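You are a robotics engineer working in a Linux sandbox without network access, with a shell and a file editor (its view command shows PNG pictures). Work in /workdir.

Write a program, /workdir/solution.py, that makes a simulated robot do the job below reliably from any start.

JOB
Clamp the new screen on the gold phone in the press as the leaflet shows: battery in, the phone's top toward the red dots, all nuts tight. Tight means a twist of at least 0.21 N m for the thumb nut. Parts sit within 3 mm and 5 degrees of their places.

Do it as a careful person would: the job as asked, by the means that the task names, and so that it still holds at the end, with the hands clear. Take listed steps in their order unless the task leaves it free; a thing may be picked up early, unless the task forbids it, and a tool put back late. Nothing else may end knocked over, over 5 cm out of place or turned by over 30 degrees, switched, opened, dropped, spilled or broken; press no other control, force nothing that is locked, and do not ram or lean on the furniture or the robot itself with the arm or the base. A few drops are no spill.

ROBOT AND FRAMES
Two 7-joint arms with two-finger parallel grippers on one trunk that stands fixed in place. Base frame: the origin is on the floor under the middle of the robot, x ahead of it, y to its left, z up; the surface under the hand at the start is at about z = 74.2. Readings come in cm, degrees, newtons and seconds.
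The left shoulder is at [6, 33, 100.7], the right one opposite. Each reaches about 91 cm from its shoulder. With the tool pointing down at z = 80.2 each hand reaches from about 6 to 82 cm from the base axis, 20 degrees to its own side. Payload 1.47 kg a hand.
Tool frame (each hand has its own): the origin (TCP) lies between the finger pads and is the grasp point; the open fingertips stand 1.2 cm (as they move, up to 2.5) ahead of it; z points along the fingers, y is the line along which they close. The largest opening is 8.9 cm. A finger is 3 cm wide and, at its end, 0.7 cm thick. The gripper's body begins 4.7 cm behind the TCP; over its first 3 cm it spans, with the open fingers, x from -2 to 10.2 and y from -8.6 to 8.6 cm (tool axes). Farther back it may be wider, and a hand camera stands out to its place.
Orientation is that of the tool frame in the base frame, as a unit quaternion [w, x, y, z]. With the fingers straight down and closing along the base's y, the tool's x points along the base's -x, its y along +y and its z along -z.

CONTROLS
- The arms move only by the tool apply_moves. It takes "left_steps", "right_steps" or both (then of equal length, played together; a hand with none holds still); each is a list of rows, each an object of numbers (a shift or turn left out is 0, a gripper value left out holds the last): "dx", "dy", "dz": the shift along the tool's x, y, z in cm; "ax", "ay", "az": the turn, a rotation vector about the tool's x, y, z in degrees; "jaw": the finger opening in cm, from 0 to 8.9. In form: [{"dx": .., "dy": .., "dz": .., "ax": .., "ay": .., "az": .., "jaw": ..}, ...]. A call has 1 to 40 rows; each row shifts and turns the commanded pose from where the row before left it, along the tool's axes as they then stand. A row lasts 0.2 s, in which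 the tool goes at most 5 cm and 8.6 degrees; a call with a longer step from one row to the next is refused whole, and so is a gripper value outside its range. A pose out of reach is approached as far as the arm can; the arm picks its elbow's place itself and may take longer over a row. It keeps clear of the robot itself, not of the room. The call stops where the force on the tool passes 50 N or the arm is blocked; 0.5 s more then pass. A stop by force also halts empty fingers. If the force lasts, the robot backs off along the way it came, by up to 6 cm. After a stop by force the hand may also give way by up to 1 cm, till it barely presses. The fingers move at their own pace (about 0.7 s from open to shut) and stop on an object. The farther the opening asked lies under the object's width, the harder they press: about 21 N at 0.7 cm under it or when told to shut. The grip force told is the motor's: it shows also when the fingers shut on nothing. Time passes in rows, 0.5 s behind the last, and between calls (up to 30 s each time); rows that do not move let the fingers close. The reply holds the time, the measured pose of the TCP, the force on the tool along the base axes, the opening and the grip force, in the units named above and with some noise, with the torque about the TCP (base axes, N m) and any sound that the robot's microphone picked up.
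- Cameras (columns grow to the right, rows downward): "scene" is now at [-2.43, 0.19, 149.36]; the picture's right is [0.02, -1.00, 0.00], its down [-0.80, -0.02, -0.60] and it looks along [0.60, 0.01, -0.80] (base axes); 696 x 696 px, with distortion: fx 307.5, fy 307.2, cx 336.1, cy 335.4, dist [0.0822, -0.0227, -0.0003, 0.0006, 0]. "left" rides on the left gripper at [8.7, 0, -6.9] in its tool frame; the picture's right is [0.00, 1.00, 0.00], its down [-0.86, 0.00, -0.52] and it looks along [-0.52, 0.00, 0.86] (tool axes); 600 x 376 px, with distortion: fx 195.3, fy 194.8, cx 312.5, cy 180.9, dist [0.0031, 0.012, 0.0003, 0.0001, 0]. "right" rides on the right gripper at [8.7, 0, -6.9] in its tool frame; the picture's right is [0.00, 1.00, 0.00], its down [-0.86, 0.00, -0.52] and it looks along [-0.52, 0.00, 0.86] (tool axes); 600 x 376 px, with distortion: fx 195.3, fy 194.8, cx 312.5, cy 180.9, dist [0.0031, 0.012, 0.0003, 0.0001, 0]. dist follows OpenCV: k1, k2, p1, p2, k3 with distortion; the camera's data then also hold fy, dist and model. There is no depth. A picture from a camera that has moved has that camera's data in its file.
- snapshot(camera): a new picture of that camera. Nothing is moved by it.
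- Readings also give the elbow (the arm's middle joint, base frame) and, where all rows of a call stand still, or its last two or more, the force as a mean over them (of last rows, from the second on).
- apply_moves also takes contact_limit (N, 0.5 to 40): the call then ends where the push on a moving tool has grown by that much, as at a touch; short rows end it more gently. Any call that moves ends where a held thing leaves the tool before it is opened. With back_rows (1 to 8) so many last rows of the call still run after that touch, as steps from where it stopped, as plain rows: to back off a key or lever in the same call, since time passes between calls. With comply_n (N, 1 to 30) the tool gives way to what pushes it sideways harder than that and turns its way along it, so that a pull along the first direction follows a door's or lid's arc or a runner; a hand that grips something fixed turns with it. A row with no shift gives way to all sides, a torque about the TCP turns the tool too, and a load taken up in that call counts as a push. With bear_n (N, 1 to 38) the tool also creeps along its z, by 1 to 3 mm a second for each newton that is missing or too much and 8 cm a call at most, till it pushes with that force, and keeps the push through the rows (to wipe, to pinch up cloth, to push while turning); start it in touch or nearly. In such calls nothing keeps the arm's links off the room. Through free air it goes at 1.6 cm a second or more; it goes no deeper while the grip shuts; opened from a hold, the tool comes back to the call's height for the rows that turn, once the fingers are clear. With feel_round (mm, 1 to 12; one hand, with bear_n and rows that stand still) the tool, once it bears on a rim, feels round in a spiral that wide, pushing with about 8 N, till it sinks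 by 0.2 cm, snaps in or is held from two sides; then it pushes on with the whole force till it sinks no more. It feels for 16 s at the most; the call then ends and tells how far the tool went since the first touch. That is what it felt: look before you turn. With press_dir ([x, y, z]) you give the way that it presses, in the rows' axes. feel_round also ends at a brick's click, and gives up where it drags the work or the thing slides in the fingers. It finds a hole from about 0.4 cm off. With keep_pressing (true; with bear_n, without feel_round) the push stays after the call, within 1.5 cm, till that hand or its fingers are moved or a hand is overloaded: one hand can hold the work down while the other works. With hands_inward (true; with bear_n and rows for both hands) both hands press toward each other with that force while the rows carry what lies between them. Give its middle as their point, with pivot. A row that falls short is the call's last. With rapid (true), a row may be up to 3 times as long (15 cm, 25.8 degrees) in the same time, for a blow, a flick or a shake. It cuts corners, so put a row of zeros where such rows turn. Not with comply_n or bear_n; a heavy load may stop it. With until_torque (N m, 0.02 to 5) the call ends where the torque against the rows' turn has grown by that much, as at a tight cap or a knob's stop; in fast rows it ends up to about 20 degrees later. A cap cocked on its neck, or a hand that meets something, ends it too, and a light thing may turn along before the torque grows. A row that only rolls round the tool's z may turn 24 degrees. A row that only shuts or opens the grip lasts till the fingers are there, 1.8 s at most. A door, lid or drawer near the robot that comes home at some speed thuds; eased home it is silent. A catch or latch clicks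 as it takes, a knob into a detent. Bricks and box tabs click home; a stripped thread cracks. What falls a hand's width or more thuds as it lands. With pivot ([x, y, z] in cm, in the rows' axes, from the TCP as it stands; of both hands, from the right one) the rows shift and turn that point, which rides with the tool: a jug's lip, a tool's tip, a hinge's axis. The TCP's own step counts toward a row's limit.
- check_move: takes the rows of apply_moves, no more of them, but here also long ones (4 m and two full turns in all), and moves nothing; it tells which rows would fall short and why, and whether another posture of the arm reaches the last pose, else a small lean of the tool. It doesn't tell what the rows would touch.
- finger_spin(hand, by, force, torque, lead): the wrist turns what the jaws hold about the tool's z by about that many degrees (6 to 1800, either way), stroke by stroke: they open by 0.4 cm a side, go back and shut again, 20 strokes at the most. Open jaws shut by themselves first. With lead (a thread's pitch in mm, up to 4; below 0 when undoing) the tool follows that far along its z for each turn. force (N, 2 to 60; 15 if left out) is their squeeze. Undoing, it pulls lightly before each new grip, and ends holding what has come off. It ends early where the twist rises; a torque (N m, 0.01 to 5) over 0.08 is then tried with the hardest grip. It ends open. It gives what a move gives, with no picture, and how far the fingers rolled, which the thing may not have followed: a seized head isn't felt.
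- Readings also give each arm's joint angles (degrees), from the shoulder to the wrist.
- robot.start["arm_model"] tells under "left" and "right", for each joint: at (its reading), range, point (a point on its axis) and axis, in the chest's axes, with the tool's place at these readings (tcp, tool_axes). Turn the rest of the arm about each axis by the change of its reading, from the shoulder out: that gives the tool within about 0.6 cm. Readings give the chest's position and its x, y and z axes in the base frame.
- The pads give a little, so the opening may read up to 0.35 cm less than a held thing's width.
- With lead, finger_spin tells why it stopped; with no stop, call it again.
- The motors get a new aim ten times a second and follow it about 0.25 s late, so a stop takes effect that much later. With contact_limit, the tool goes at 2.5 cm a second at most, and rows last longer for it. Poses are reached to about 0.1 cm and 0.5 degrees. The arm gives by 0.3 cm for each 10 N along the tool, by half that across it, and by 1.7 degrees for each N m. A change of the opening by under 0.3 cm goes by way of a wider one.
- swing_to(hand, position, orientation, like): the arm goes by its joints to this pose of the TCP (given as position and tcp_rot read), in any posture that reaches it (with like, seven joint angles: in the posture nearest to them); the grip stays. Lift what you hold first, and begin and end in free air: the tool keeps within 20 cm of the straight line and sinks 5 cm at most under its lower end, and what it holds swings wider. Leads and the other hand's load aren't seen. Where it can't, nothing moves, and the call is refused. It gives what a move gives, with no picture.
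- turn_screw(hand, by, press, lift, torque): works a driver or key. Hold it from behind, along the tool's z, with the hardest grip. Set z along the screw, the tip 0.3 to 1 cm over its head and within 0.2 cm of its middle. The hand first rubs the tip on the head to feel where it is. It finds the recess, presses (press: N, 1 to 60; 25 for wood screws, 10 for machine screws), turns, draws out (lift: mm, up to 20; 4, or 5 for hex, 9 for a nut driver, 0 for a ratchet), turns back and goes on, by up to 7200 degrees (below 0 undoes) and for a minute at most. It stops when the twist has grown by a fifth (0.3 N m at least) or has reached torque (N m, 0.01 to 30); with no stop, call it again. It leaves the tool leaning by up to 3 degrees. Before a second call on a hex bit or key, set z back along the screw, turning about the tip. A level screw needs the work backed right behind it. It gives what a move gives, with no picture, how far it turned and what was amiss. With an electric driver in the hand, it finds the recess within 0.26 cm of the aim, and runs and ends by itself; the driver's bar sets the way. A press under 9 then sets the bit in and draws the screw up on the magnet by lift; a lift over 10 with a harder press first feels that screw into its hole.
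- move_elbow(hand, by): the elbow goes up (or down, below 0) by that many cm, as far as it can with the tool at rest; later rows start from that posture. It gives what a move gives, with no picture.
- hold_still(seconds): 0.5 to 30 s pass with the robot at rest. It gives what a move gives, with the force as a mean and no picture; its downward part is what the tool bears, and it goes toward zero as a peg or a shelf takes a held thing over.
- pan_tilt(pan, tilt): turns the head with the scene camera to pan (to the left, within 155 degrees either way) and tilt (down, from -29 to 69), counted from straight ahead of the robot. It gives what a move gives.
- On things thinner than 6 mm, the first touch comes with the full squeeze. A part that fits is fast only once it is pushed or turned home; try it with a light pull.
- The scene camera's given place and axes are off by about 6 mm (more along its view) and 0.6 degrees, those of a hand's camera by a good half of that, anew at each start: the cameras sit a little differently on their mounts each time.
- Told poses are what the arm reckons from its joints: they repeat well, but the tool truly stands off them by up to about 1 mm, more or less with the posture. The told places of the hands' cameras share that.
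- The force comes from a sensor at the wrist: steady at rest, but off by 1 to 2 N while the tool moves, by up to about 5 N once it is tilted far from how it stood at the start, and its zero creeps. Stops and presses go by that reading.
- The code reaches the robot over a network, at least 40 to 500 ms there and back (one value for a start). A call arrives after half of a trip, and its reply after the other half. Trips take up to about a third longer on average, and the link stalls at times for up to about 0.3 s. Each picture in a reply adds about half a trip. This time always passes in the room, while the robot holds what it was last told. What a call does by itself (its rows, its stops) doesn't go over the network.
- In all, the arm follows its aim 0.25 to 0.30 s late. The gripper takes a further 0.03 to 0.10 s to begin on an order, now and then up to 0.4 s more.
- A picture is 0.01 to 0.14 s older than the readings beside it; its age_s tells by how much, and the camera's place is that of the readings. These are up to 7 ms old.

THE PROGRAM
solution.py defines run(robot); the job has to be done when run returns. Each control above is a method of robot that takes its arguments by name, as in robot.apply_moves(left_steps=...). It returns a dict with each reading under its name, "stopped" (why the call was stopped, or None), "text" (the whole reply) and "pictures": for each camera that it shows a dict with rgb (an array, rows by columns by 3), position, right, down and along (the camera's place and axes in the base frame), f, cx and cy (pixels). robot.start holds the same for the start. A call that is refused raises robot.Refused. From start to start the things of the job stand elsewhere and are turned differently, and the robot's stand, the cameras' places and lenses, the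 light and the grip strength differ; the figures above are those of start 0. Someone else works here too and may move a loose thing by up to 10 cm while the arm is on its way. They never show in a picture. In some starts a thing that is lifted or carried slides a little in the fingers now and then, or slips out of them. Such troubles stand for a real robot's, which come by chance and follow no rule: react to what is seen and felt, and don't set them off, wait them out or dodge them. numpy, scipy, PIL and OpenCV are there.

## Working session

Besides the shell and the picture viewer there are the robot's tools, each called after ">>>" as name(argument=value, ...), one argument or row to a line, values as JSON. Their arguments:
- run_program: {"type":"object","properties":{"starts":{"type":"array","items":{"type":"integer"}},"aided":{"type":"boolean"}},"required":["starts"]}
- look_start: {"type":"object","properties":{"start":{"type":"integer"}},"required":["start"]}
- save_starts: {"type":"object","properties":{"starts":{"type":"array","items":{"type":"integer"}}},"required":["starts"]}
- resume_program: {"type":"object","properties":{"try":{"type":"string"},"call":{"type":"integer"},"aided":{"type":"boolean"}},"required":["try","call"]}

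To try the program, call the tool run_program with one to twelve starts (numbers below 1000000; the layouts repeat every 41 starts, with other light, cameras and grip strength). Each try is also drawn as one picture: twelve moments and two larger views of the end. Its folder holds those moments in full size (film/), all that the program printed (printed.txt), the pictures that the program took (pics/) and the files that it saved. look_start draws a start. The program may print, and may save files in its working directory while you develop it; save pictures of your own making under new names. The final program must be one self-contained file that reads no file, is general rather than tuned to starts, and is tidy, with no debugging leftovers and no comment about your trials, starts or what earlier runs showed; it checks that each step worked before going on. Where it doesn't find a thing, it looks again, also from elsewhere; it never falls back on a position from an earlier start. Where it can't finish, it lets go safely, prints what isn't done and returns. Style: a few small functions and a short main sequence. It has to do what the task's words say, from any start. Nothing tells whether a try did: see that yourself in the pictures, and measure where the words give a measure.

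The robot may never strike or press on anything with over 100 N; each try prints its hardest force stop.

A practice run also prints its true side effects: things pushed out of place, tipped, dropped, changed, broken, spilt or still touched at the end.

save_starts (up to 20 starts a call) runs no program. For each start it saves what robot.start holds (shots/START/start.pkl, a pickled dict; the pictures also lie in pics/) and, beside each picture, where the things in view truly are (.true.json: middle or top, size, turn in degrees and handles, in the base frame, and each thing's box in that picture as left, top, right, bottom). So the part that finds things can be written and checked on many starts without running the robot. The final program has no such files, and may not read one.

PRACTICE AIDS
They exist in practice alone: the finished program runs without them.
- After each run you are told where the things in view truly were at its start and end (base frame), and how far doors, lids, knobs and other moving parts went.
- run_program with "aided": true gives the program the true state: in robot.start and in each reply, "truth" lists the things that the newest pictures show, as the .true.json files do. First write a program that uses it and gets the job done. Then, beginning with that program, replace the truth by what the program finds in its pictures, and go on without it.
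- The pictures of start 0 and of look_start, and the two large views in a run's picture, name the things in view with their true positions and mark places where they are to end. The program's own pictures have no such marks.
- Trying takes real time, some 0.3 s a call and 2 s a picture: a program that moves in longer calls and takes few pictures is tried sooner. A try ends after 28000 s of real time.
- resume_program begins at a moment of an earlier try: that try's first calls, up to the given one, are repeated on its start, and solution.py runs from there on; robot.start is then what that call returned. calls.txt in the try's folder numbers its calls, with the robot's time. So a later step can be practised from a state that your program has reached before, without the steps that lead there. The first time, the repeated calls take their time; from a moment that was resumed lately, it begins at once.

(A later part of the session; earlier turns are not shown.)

View /workdir/ov.png

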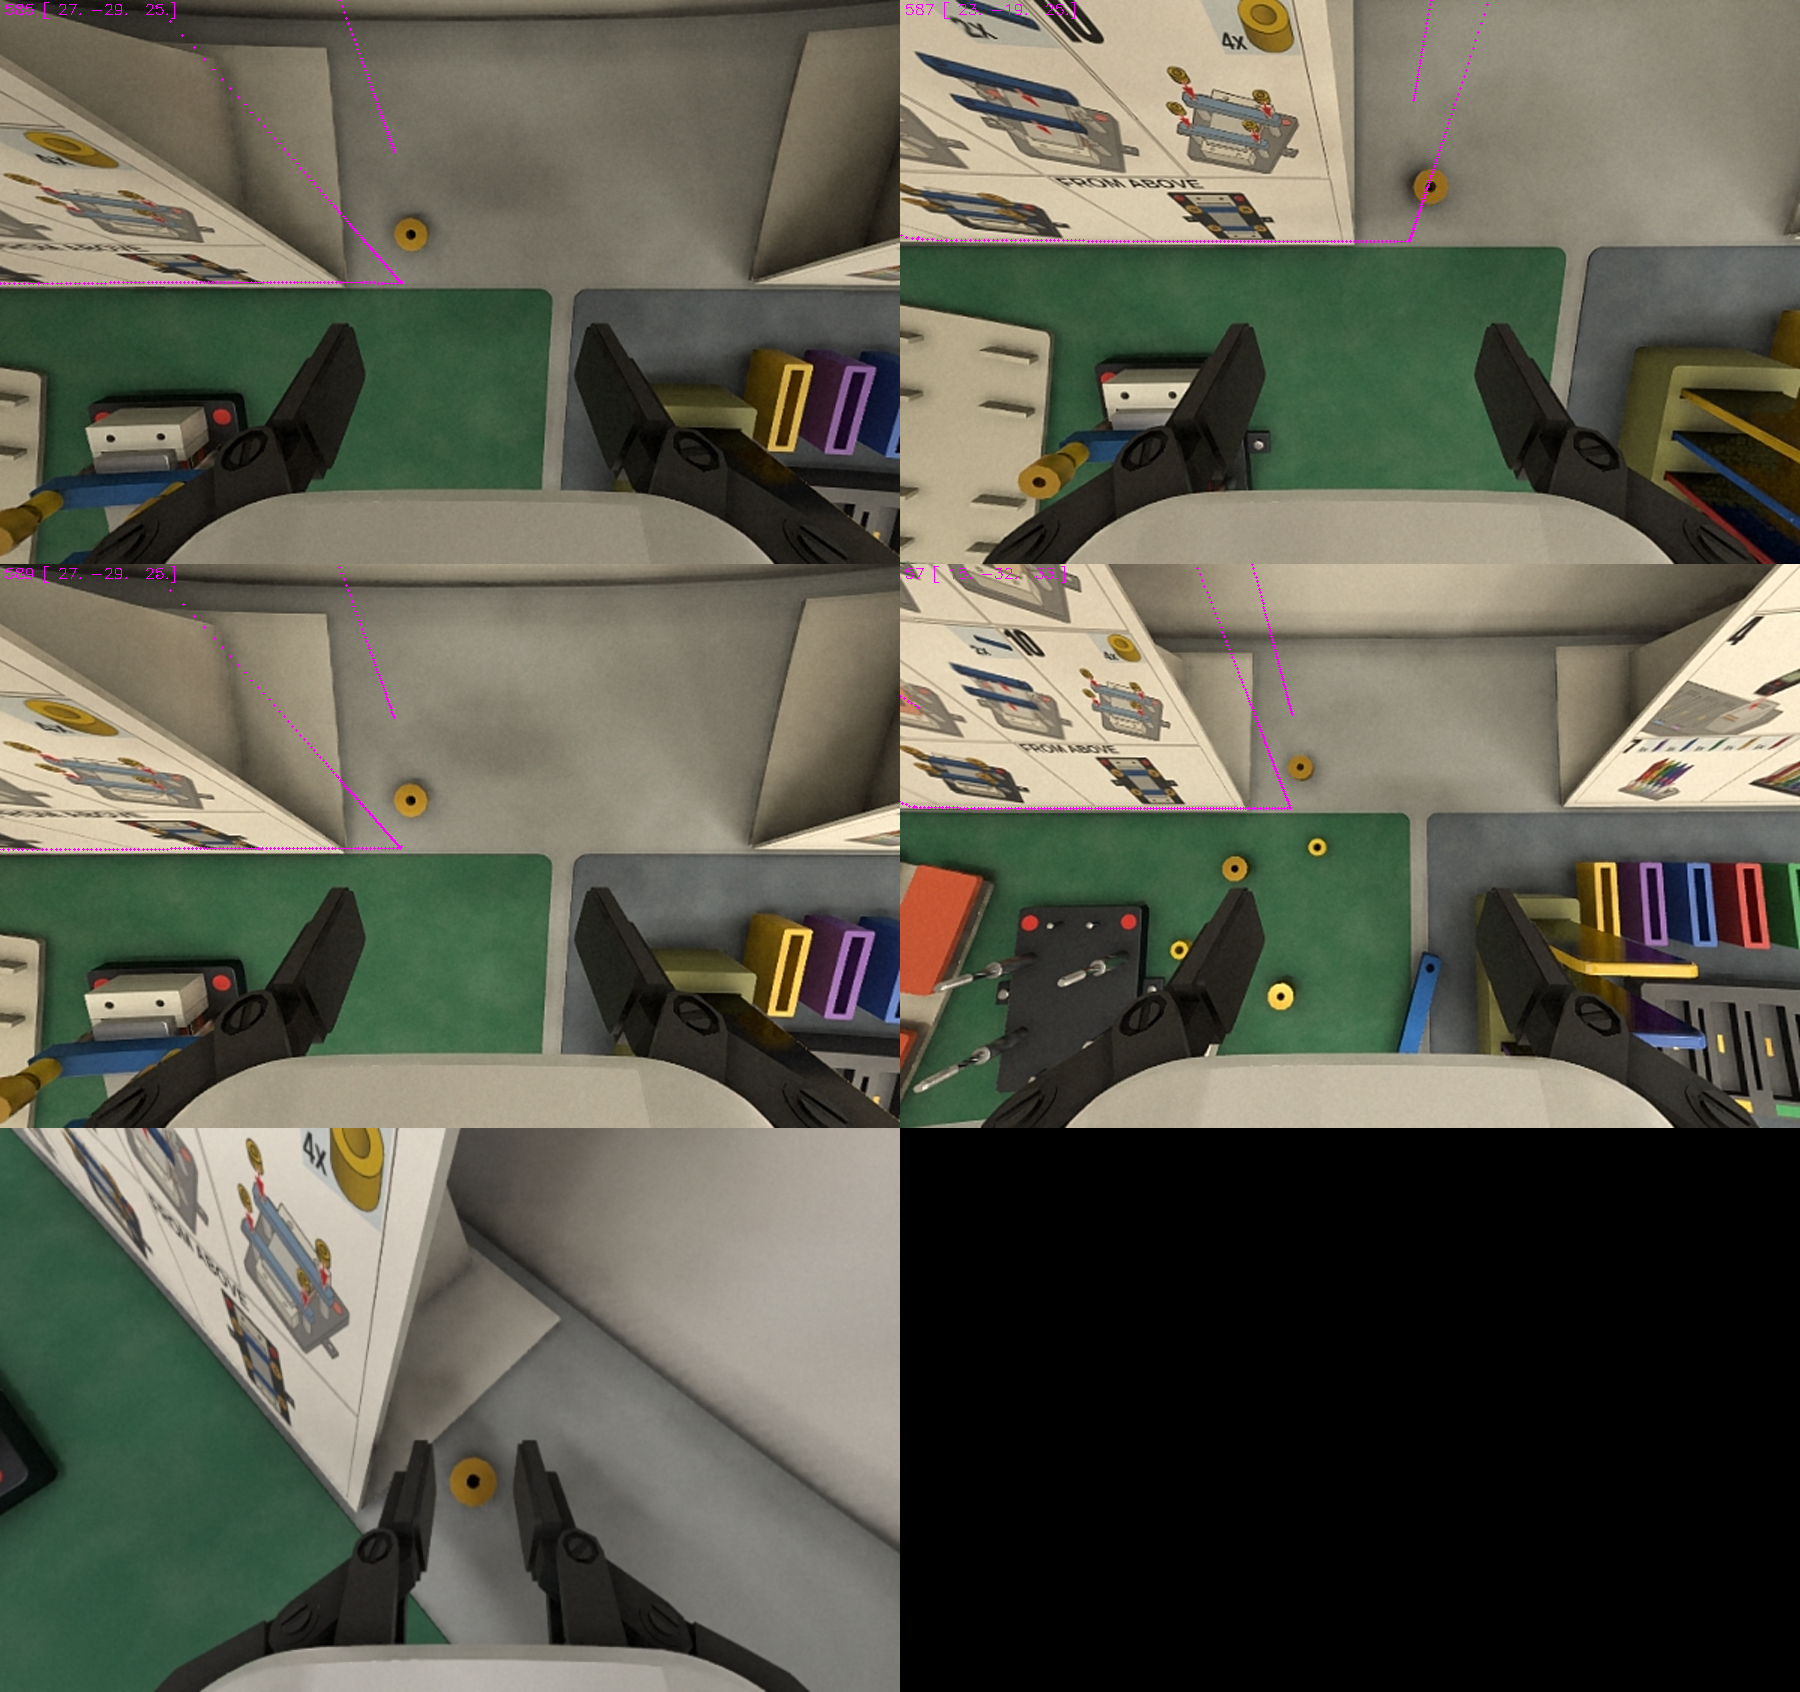

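```bash
cd /workdir && wc -l src/*.py && cat src/a_geometry.py src/b_models.py
```

```text
  114 src/a_geometry.py
  132 src/b_models.py
  144 src/c_vision.py
  226 src/d_arm.py
  216 src/e_bench.py
  123 src/f_plan.py
  305 src/g_steps.py
 1260 total
"""Clamp a new screen on the gold phone in the screen press, step by step as the leaflet shows.

Lengths are in cm and angles in degrees. A pose is a 4 x 4 matrix. A part's frame lies in the middle of its top face,
x along its length. The press's frame lies in the middle of its plate's top, x toward the red dots.
"""
import contextlib
import functools
import itertools
import re

import cv2
import numpy as np
from scipy.optimize import least_squares
from scipy.spatial.transform import Rotation

inv = np.linalg.inv
norm = np.linalg.norm


# ---------------------------------------------------------------- poses and boxes

def frame(x=0.0, y=0.0, z=0.0, yaw=0.0, pitch=0.0, roll=0.0):
    """A shift, then turns about z, y and x."""
    (cy, cp, cr), (sy, sp, sr) = np.cos(np.radians([yaw, pitch, roll])), np.sin(np.radians([yaw, pitch, roll]))
    return np.array([[cy * cp, cy * sp * sr - sy * cr, cy * sp * cr + sy * sr, x],
                     [sy * cp, sy * sp * sr + cy * cr, sy * sp * cr - cy * sr, y],
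                     [-sp, cp * sr, cp * cr, z], [0, 0, 0, 1]])


def pose_of(rotation, position):
    pose = np.eye(4)
    pose[:3, :3], pose[:3, 3] = Rotation.from_matrix(rotation).as_matrix(), position
    return pose


def carry(pose, points):
    return np.asarray(points) @ pose[:3, :3].T + pose[:3, 3]


def turn_of(rotation):
    return Rotation.from_matrix(rotation[:3, :3]).as_rotvec(degrees=True)


def rotation_by(turn):
    return Rotation.from_rotvec(turn, degrees=True).as_matrix()


def wrap(angle, period=360):
    return (angle + period / 2) % period - period / 2


def yaw_of(pose):
    return np.degrees(np.arctan2(pose[1, 0], pose[0, 0]))


def lean_of(pose):
    return np.degrees(np.arccos(min(1.0, abs(pose[2, 2]))))


def level(pose):
    return frame(*pose[:3, 3], yaw_of(pose))


def apart(a, b):
    """The level distance between two poses."""
    return norm(a[:2, 3] - b[:2, 3])


def box(x, y, z, pose=np.eye(4)):
    """A box with these spans in a frame: its pose, with its half sizes in the spare row."""
    spans = np.array([x, y, z], float)
    result = pose @ frame(*spans.mean(1))
    result[3, :3] = abs(spans[:, 1] - spans[:, 0]) / 2
    return result


def carry_boxes(pose, boxes):
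    boxes = np.array(boxes).reshape(-1, 4, 4)
    boxes[:, :3, :3], boxes[:, :3, 3] = pose[:3, :3] @ boxes[:, :3, :3], carry(pose, boxes[:, :3, 3])
    return boxes


def gap(first, second):
    """The least gap between two sets of boxes by separating axes; below 0 where they overlap."""
    first, second = np.asarray(first), np.asarray(second)
    near = norm(first[:, None, :3, 3] - second[None, :, :3, 3], axis=2) \
        - norm(first[:, 3, :3], axis=1)[:, None] - norm(second[:, 3, :3], axis=1) < 3
    if not near.any():
        return 3.0
    a, b = first[np.nonzero(near)[0]], second[np.nonzero(near)[1]]
    u, v = a[:, :3, :3].transpose(0, 2, 1), b[:, :3, :3].transpose(0, 2, 1)
    axes = np.concatenate([u, v, np.cross(u[:, :, None], v[:, None]).reshape(-1, 9, 3)], axis=1)
    length = norm(axes, axis=2)
    spans = sum((abs(axes @ c[:, :3, :3]) * c[:, None, 3, :3]).sum(2) for c in (a, b))
    gaps = (abs((axes * (a - b)[:, None, :3, 3]).sum(2)) - spans) / np.maximum(length, 1e-3)
    return min(3.0, np.where(length > 1e-3, gaps, -99).max(1).min())


def distance(points, solid):
    """How far the nearest of the points lies from a box."""
    return norm(np.maximum(abs((points - solid[:3, 3]) @ solid[:3, :3]) - solid[3, :3], 0), axis=1).min()


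def screened(points, eye, boxes):
    """Which points have a box between them and the eye."""
    boxes = np.asarray(boxes).reshape(-1, 4, 4)
    start = (points[None] - boxes[:, None, :3, 3]) @ boxes[:, :3, :3]
    way = (eye - points)[None] @ boxes[:, :3, :3] + 1e-9
    half = boxes[:, None, 3, :3]
    one, other = (-half - start) / way, (half - start) / way
    enter, leave = np.minimum(one, other).max(2), np.maximum(one, other).min(2)
    return ((enter < leave) & (leave > 0.02) & (enter < 1)).any(0)


# ---------------------------------------------------------------- what the things look like

# Colour mixes that fall across an edge from its inside to its outside; ANY stands for any change of colour.
MIXES = np.array([[1, -1, 0], [0.5, 0.5, -1], [-1, 0, 1], [1, -1, 0], [0.33, 0.34, 0.33], [0, 0, 0]])
RED, YELLOW, BLUE, NOT_GREEN, LIGHT, ANY = range(6)
FULL_CONTRAST = np.array([0.3, 0.25, 0.25, 0.1, 0.1, 0.06])
# Where an edge shows: always; on the sides away from the camera; on the sides toward it.
ALWAYS, FAR, NEAR = range(3)


def edge(points, normals, z, mix, sign=1, side=ALWAYS):
    """Rows of x, y, z, outward normal x and y, colour mix, sign of its fall, and side."""
    return np.column_stack(np.broadcast_arrays(*points.T, z, *normals.T, mix, sign, side)).astype(float)


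def circle(x, y, radius, mix, sign=1, z=0.0, side=ALWAYS, count=16):
    angles = np.arange(count) * 2 * np.pi / count
    normals = np.column_stack([np.cos(angles), np.sin(angles)])
    return edge([x, y] + radius * normals, normals, z, mix, sign, side)


def line(start, end, mix, sign=1, z=0.0, side=ALWAYS, count=8):
    """A straight edge with its inside on the left."""
    way = np.subtract(end, start)
    points = start + np.linspace(0, 1, count)[:, None] * way
    return edge(points, np.tile([way[1], -way[0]], (count, 1)) / norm(way), z, mix, sign, side)


def mirrored(start, end, count):
    """A straight edge of a light thing, and its mirror image at the thing's other end."""
    return np.vstack([line(start, end, LIGHT, count=count),
                      line((-end[0], end[1]), (-start[0], start[1]), LIGHT, count=count)])


def oblong(x, y, length, width, mix, sign=1, z=0.0, side=ALWAYS, corner=0.3, count=10):
    a, b = length / 2, width / 2
    c, d = a - corner, b - corner
    sides = [((a, -d), (a, d)), ((c, b), (-c, b)), ((-a, d), (-a, -d)), ((-c, -b), (c, -b))]
    return np.vstack([line(np.add(p, (x, y)), np.add(q, (x, y)), mix, sign, z, side, count) for p, q in sides])


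def outline(length, width, height, mix, sign=1, corner=0.7):
    """The silhouette of a slab: its top edges on the far sides and its bottom edges on the near ones."""
    return np.vstack([oblong(0, 0, length, width, mix, sign, 0, FAR, corner),
                      oblong(0, 0, length, width, mix, sign, -height, NEAR, corner)])


def pit(x, y, length, width, depth):
    """The three dark sides of the phone's bright bay: at its floor on the far sides, at its brim on the near ones."""
    edges = np.vstack([oblong(x, y, length, width, LIGHT, 1, z, side, 0.5) for z, side in ((-depth, FAR), (0, NEAR))])
    return edges[edges[:, 4] > -0.5]


class Shape:
    """A kind of thing: its size, the turn after which it looks the same (0: round), the groups of edges by which
    it is found, and those by which it is measured."""

    def __init__(self, name, size, period, marks, details=(), instead=()):
        self.name, self.size, self.period, self.marks = name, size, period, marks
        self.edges = np.vstack(instead or [*marks, *details])
        self.height = size[2]

    def settled(self, pose):
        """The pose, made level unless it clearly leans; the lean of a small ring is seen less well."""
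        return level(pose) if lean_of(pose) < (4 if self.period else 12) else pose

    def boxes(self, pose):
        a, b, z = self.size[0] / 2, self.size[1] / 2, (-self.height, 0)
        if self is STOP:
            return [box((-a, a), (-b, b), z, pose)] + [box((s * 2.97, s * a), (b, 2.45), z, pose) for s in (1, -1)]
        if self.period == 0:
            return [box((-a, a), (-0.58 * a, 0.58 * a), z, pose @ frame(yaw=yaw)) for yaw in (0, 60, 120)]
        return [box((-a, a), (-b, b), z, pose)]


LONG, WIDE = 12.38, 5.78
STUDS = [(3.8, 4.8), (-3.8, -4.8), (3.8, -4.8), (-3.8, 4.8)]
PINS = [(7.5, 2.0), (7.5, -2.0), (-7.5, 2.0), (-7.5, -2.0)]
TABLE, MAT, TRAY, PIN_TOP, STOP_TOP, STUD_TOP = -1.4, -1.2, 0.07, 1.1, 2.3, 6.1

PRESS = Shape("press", (18.54, 12.96, 1.2), 360,
              [circle(7.6, 5.2, 0.8, RED, count=20), circle(7.6, -5.2, 0.8, RED, count=20),
               oblong(0, 0, 18.54, 12.96, NOT_GREEN, side=FAR, corner=0.9, count=20)],
              [circle(x, y, 0.75, LIGHT, z=2.85, count=20) for x, y in STUDS]
              + [circle(x, y, 0.325, LIGHT, z=6.12, side=FAR, count=14) for x, y in STUDS]
              + [circle(x, y, 0.28, LIGHT, z=1.01, count=10) for x, y in PINS]
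              + [circle(0, y, 0.46, LIGHT, z=-0.53, count=12) for y in (7.7, -7.7)])
STOP = Shape("end stop", (7.4, 2.4, 2.3), 360,
             [circle(2, -0.05, 0.345, LIGHT, -1, count=12), circle(-2, -0.05, 0.345, LIGHT, -1, count=12),
              np.vstack([mirrored((3.7, -0.9), (3.7, 2.1), 5),
                         line((-3.4, -1.2), (3.4, -1.2), LIGHT), line((2.6, 1.2), (-2.6, 1.2), LIGHT)]),
              np.vstack([mirrored((2.975, 2.2), (2.975, 1.5), 3), mirrored((3.45, 2.45), (3.2, 2.45), 2)])])
PAD = Shape("silicone pad", (LONG, WIDE, 0.5), 180, [outline(LONG, WIDE, 0.5, RED)])
PHONE = Shape("phone", (LONG, WIDE, 0.6), 360, [circle(5.09, -1.68, 0.4, RED), pit(-0.48, -0.89, 8.78, 3.6, 0.42)],
              [line((5.81, -2.0), (5.81, 2.0), YELLOW, -1, -0.2), line((5.0, 2.44), (-5.0, 2.44), YELLOW, -1)])
BATTERY = Shape("battery", (8.6, 3.35, 0.4), 360,
                [oblong(3.89, 0, 0.74, 2.42, RED, corner=0.22, count=9),
                 oblong(0, 0, 8.54, 3.36, ANY, side=FAR, count=7)])
SCREEN = Shape("screen", (LONG, WIDE, 0.3), 360,
               [oblong(5.37, -1.79, 1.11, 1.05, RED, corner=0.25, count=4), oblong(0, 0, 9.02, 5.08, LIGHT, -1),
                oblong(0, 0, LONG, WIDE, LIGHT, side=FAR, corner=1.0)])
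PLATE = Shape("press plate", (LONG, WIDE, 1.0), 180, [oblong(0, 0, LONG, WIDE, ANY, corner=0.7)],
              [oblong(0, 0, LONG, WIDE, ANY, z=-1.0, side=NEAR, corner=0.7)])
BAR = Shape("clamp bar", (12.2, 2.0, 1.2), 180,
            [circle(4.8, 0, 0.48, BLUE, -1), circle(-4.8, 0, 0.48, BLUE, -1), oblong(0, 0, 12.2, 2.0, BLUE, corner=0.4)])
BUFFER = Shape("rubber buffer", (1.9, 1.9, 1.0), 0,
               [circle(0, 0, 0.945, YELLOW, side=FAR, count=32), circle(0, 0, 0.435, YELLOW, -1, count=24)],
               [circle(0, 0, 0.925, YELLOW, z=-1.0, side=NEAR, count=32)])
NUT = Shape("thumb nut", (2.76, 2.76, 1.5), 0,
            [circle(0, 0, 1.375, YELLOW, count=32), circle(0, 0, 0.405, YELLOW, -1, count=24)],
            instead=[circle(0, 0, 1.375, ANY, count=36), circle(0, 0, 0.405, LIGHT, -1, count=20)])
FLATS = (PAD, PHONE, BATTERY, SCREEN, PLATE)
NEEDED = {STOP: 2, PAD: 2, PHONE: 1, BATTERY: 1, SCREEN: 1, PLATE: 1, BAR: 2, BUFFER: 4, NUT: 4}
RACKED_PHONES = box((-9.3, 9.3), (-52.8, -44.4), (TABLE, 14.2))


def furniture():
    """What stands round the press and must not be touched, the press's plate, and the studs and pins on that."""
    stand = frame(20.4, 0, TABLE, pitch=28.8)
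    leaflets = [box((0, 10), span, (0, 30.3), stand) for span in ((-22.5, 19.6), (-100, -54))]
    rack = [box((-11, 10.5), (-53.5, -44), (TABLE, 2.2)), RACKED_PHONES]
    dock = [box((-12, 16), (-110, -56), (TABLE, 3))]
    walls = [box((41, 60), (-110, 70), (TABLE, 80)), box((-70, 60), (55, 70), (TABLE, 80))]
    table = [box((-70, 60), (-110, 70), (-10, TABLE - 0.6))]
    plate = [box((-9.27, 9.27), (-6.48, 6.48), (MAT, -0.4)), box((-1, 1), (-8.7, 8.7), (MAT, -0.5))]
    posts = [box((-r, r), (-r, r), (0, top), frame(*place)) for places, r, top
             in ((STUDS, 0.72, 2.8), (STUDS, 0.38, STUD_TOP), (PINS, 0.3, PIN_TOP)) for place in places]
    return table + leaflets + rack + dock + walls, plate, posts


ROOM, PRESS_PLATE, POSTS = furniture()
```

```bash
cd /workdir && cat src/c_vision.py
```

```text
# ---------------------------------------------------------------- seeing

class View:
    """A hand camera's picture with the camera's and the tool's pose, and the boxes that hide things in it."""

    def __init__(self, picture, camera, tool, blinds, gains):
        self.picture, self.camera, self.tool, self.blinds = picture, camera, tool, list(blinds)
        self.rgb = (picture["rgb"] * gains).astype(np.float32)

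    def project(self, points):
        p, local = self.picture, carry(inv(self.camera), points)
        x, y = np.clip(local[:, :2] / np.maximum(local[:, 2:], 0.1), -4, 4).T
        (k1, k2, p1, p2, k3), r2 = p["dist"], x * x + y * y
        scale = 1 + r2 * (k1 + r2 * (k2 + r2 * k3))
        return np.column_stack([p["f"] * (x * scale + 2 * p1 * x * y + p2 * (r2 + 2 * x * x)) + p["cx"],
                                p["fy"] * (y * scale + p1 * (r2 + 2 * y * y) + 2 * p2 * x * y) + p["cy"]])

    def colours(self, pixels):
        """The colours at a 2-D array of pixel places."""
        return cv2.remap(self.rgb, pixels.astype(np.float32), None, cv2.INTER_CUBIC, borderMode=cv2.BORDER_REPLICATE)

    def shows(self, points, blinds=()):
        pixels, size = self.project(points), np.array(self.rgb.shape[1::-1])
        inside = ((pixels > 4) & (pixels < size - 5)).all(1)
        return inside & ~screened(points, self.camera[:3, 3], [*self.blinds, *blinds])


def white_balance(rgb):
    """Gains that make the bench, the largest pale surface in view, grey."""
    pixels = rgb[::4, ::4].reshape(-1, 3).astype(float)
    pale = pixels[(np.ptp(pixels, axis=1) < 0.3 * pixels.max(1)) & (pixels.min(1) > 70) & (pixels.max(1) < 245)]
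    grey = np.median(pale, axis=0) if len(pale) else np.ones(3)
    return grey.mean() / grey


class Edges:
    """For each of a shape's edge points in view, the strongest edge of the picture within reach pixels of it."""

    def __init__(self, view, shape, pose, reach, blinds=()):
        points, normals = carry(pose, shape.edges[:, :3]), shape.edges[:, 3:5] @ pose[:3, :2].T
        facing = shape.edges[:, 7] != np.where(((points - view.camera[:3, 3]) * normals).sum(1) > 0, NEAR, FAR)
        pixels = view.project(points)
        along = view.project(points + 0.02 * np.cross(pose[:3, 2], normals)) - pixels
        across = along[:, ::-1] * [1, -1] / (norm(along, axis=1)[:, None] + 1e-9)
        across *= np.sign(((view.project(points + 0.02 * normals) - pixels) * across).sum(1))[:, None]
        steps = np.arange(-reach - 1, reach + 1.1, 0.25)
        profile = view.colours(pixels[:, None] + steps[:, None] * across[:, None])
        fall, mix = profile[:, :-8] - profile[:, 8:], shape.edges[:, 5].astype(int)
        strength = np.where(mix[:, None] == ANY, norm(fall, axis=2) / 1.7,
                            (fall * MIXES[mix][:, None]).sum(2) * shape.edges[:, 6:7])
        best = strength.argmax(1)
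        peak = np.clip(best, 1, strength.shape[1] - 2)
        before, top, after = (strength[np.arange(len(best)), peak + k] for k in (-1, 0, 1))
        shift = steps[peak + 4] + 0.125 * np.clip((before - after) / (before - 2 * top + after - 1e-9), -1, 1)
        shown = facing & view.shows(points, blinds)
        real = shown & (best == peak) & (top > 8)
        self.view, self.expected = view, max(shown.sum(), 0.6 * facing.sum())
        self.points, self.across = shape.edges[real, :3], across[real]
        self.pixels = pixels[real] + shift[real, None] * self.across

    def misses(self, pose):
        """How many pixels the shape's edges lie off those of the picture if it has this pose."""
        return ((self.view.project(carry(pose, self.points)) - self.pixels) * self.across).sum(1)


def soften(misses, scale):
    return scale * np.arctan(misses / scale)


def fit(views, shape, guess, spread, blinds=(), yaw=0.0, reaches=(4, 3, 2, 1.5)):
    """The pose near the guess that fits the edges best, and the share of the shape's edges that agree with it.

    spread tells how far the guess may be off in x, y, z, yaw, pitch and roll, in its own axes turned by yaw."""
    def moved(change):
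        return guess @ frame(yaw=yaw) @ frame(*change * spread) @ frame(yaw=-yaw)

    def misses(change):
        pose = moved(change)
        return np.concatenate([edges.misses(pose) for edges in found])

    change = np.zeros(6)
    for reach in reaches:
        found = [Edges(view, shape, moved(change), reach, blinds) for view in views]
        if len(misses(change)) < 12:
            return guess, 0.0
        change = least_squares(lambda c: np.r_[soften(misses(c), reach / 2), 0.6 * c], change, max_nfev=10).x
    return moved(change), (abs(misses(change)) < 0.8).sum() / sum(edges.expected for edges in found)


def best_fit(views, shape, guesses, spread, blinds=(), yaw=0.0):
    return max((fit(views, shape, guess, spread, blinds, yaw) for guess in guesses), key=lambda result: result[1])


def plausible(view, shape, pose):
    """The press plate has no marks but its outline, which other things share; its face has to be plain grey."""
    if shape is not PLATE:
        return True
    points = carry(pose, [(x, y, 0) for x in np.linspace(-5, 5, 7) for y in np.linspace(-2.2, 2.2, 4)])
    colours = view.colours(view.project(points)[None])[0]
    return ((np.ptp(colours, axis=1) < 0.16 * colours.max(1)) & (colours.min(1) > 65)).mean() > 0.75


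def match(view, shape, plane, span, yaws, cell):
    """Maps, over a patch of a plane, of how well the shape's marks show there, and at which yaw they do best."""
    rim = int((norm(shape.size[:2]) / 2 + 1.5) / cell)
    xs, ys = ((np.arange(-rim, round(2 * s / cell) + rim + 1) * cell - s) for s in span)
    grid = np.stack(np.meshgrid(xs, ys, [0.0], indexing="ij"), -1).reshape(-1, 3)
    top = view.colours(view.project(carry(plane, grid)).reshape(len(xs), len(ys), 2))
    rows, columns, contrasts = len(xs) - 2 * rim, len(ys) - 2 * rim, {}

    def contrast(mix, sign, step):
        if (mix, sign, step) not in contrasts:
            inner, outer = np.roll(top, step, (0, 1)), np.roll(top, (-step[0], -step[1]), (0, 1))
            fall = norm(inner - outer, axis=2) / 1.7 if mix == ANY else sign * (inner - outer) @ MIXES[mix]
            level = (inner + outer).mean(2) + 30
            contrasts[mix, sign, step] = np.clip(fall / level / FULL_CONTRAST[mix], -0.5, 1).astype(np.float32)
        return contrasts[mix, sign, step]

    best, best_yaw = np.zeros((rows, columns), np.float32), np.zeros((rows, columns))
    for yaw in yaws:
        turn, score = frame(yaw=yaw)[:2, :2].T, np.ones_like(best)
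        for mark in shape.marks:
            mark, total = mark[mark[:, 7] != NEAR], np.zeros_like(best)
            places = np.rint(mark[:, :2] @ turn / cell).astype(int) + rim
            steps = np.rint(mark[:, 3:5] @ turn * max(1.2, 0.2 / cell)).astype(int)
            for (i, j), step, (mix, sign) in zip(places, steps, mark[:, 5:7].astype(int)):
                total += contrast(mix, sign, tuple(step))[i:i + rows, j:j + columns]
            score *= np.maximum(total / len(mark), 0)
        best_yaw[score > best], best = yaw, np.maximum(best, score)
    return best ** (1 / len(shape.marks)), best_yaw


def detect(view, shape, plane, span, turn=180, cell=0.2, count=1):
    """The best places for the shape within span and turn of a pose, as (score, pose), the best first."""
    turn = min(turn, shape.period / 2)
    score, yaw = match(view, shape, plane, span, np.arange(-turn, turn + 1, 3), cell)
    found = []
    while len(found) < count and score.max() > 0.3:
        i, j = np.unravel_index(score.argmax(), score.shape)
        found.append((float(score[i, j]), plane @ frame(i * cell - span[0], j * cell - span[1], 0, yaw[i, j])))
        cv2.circle(score, (int(j), int(i)), int(0.8 * shape.size[1] / cell), 0, -1)
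    return found
```

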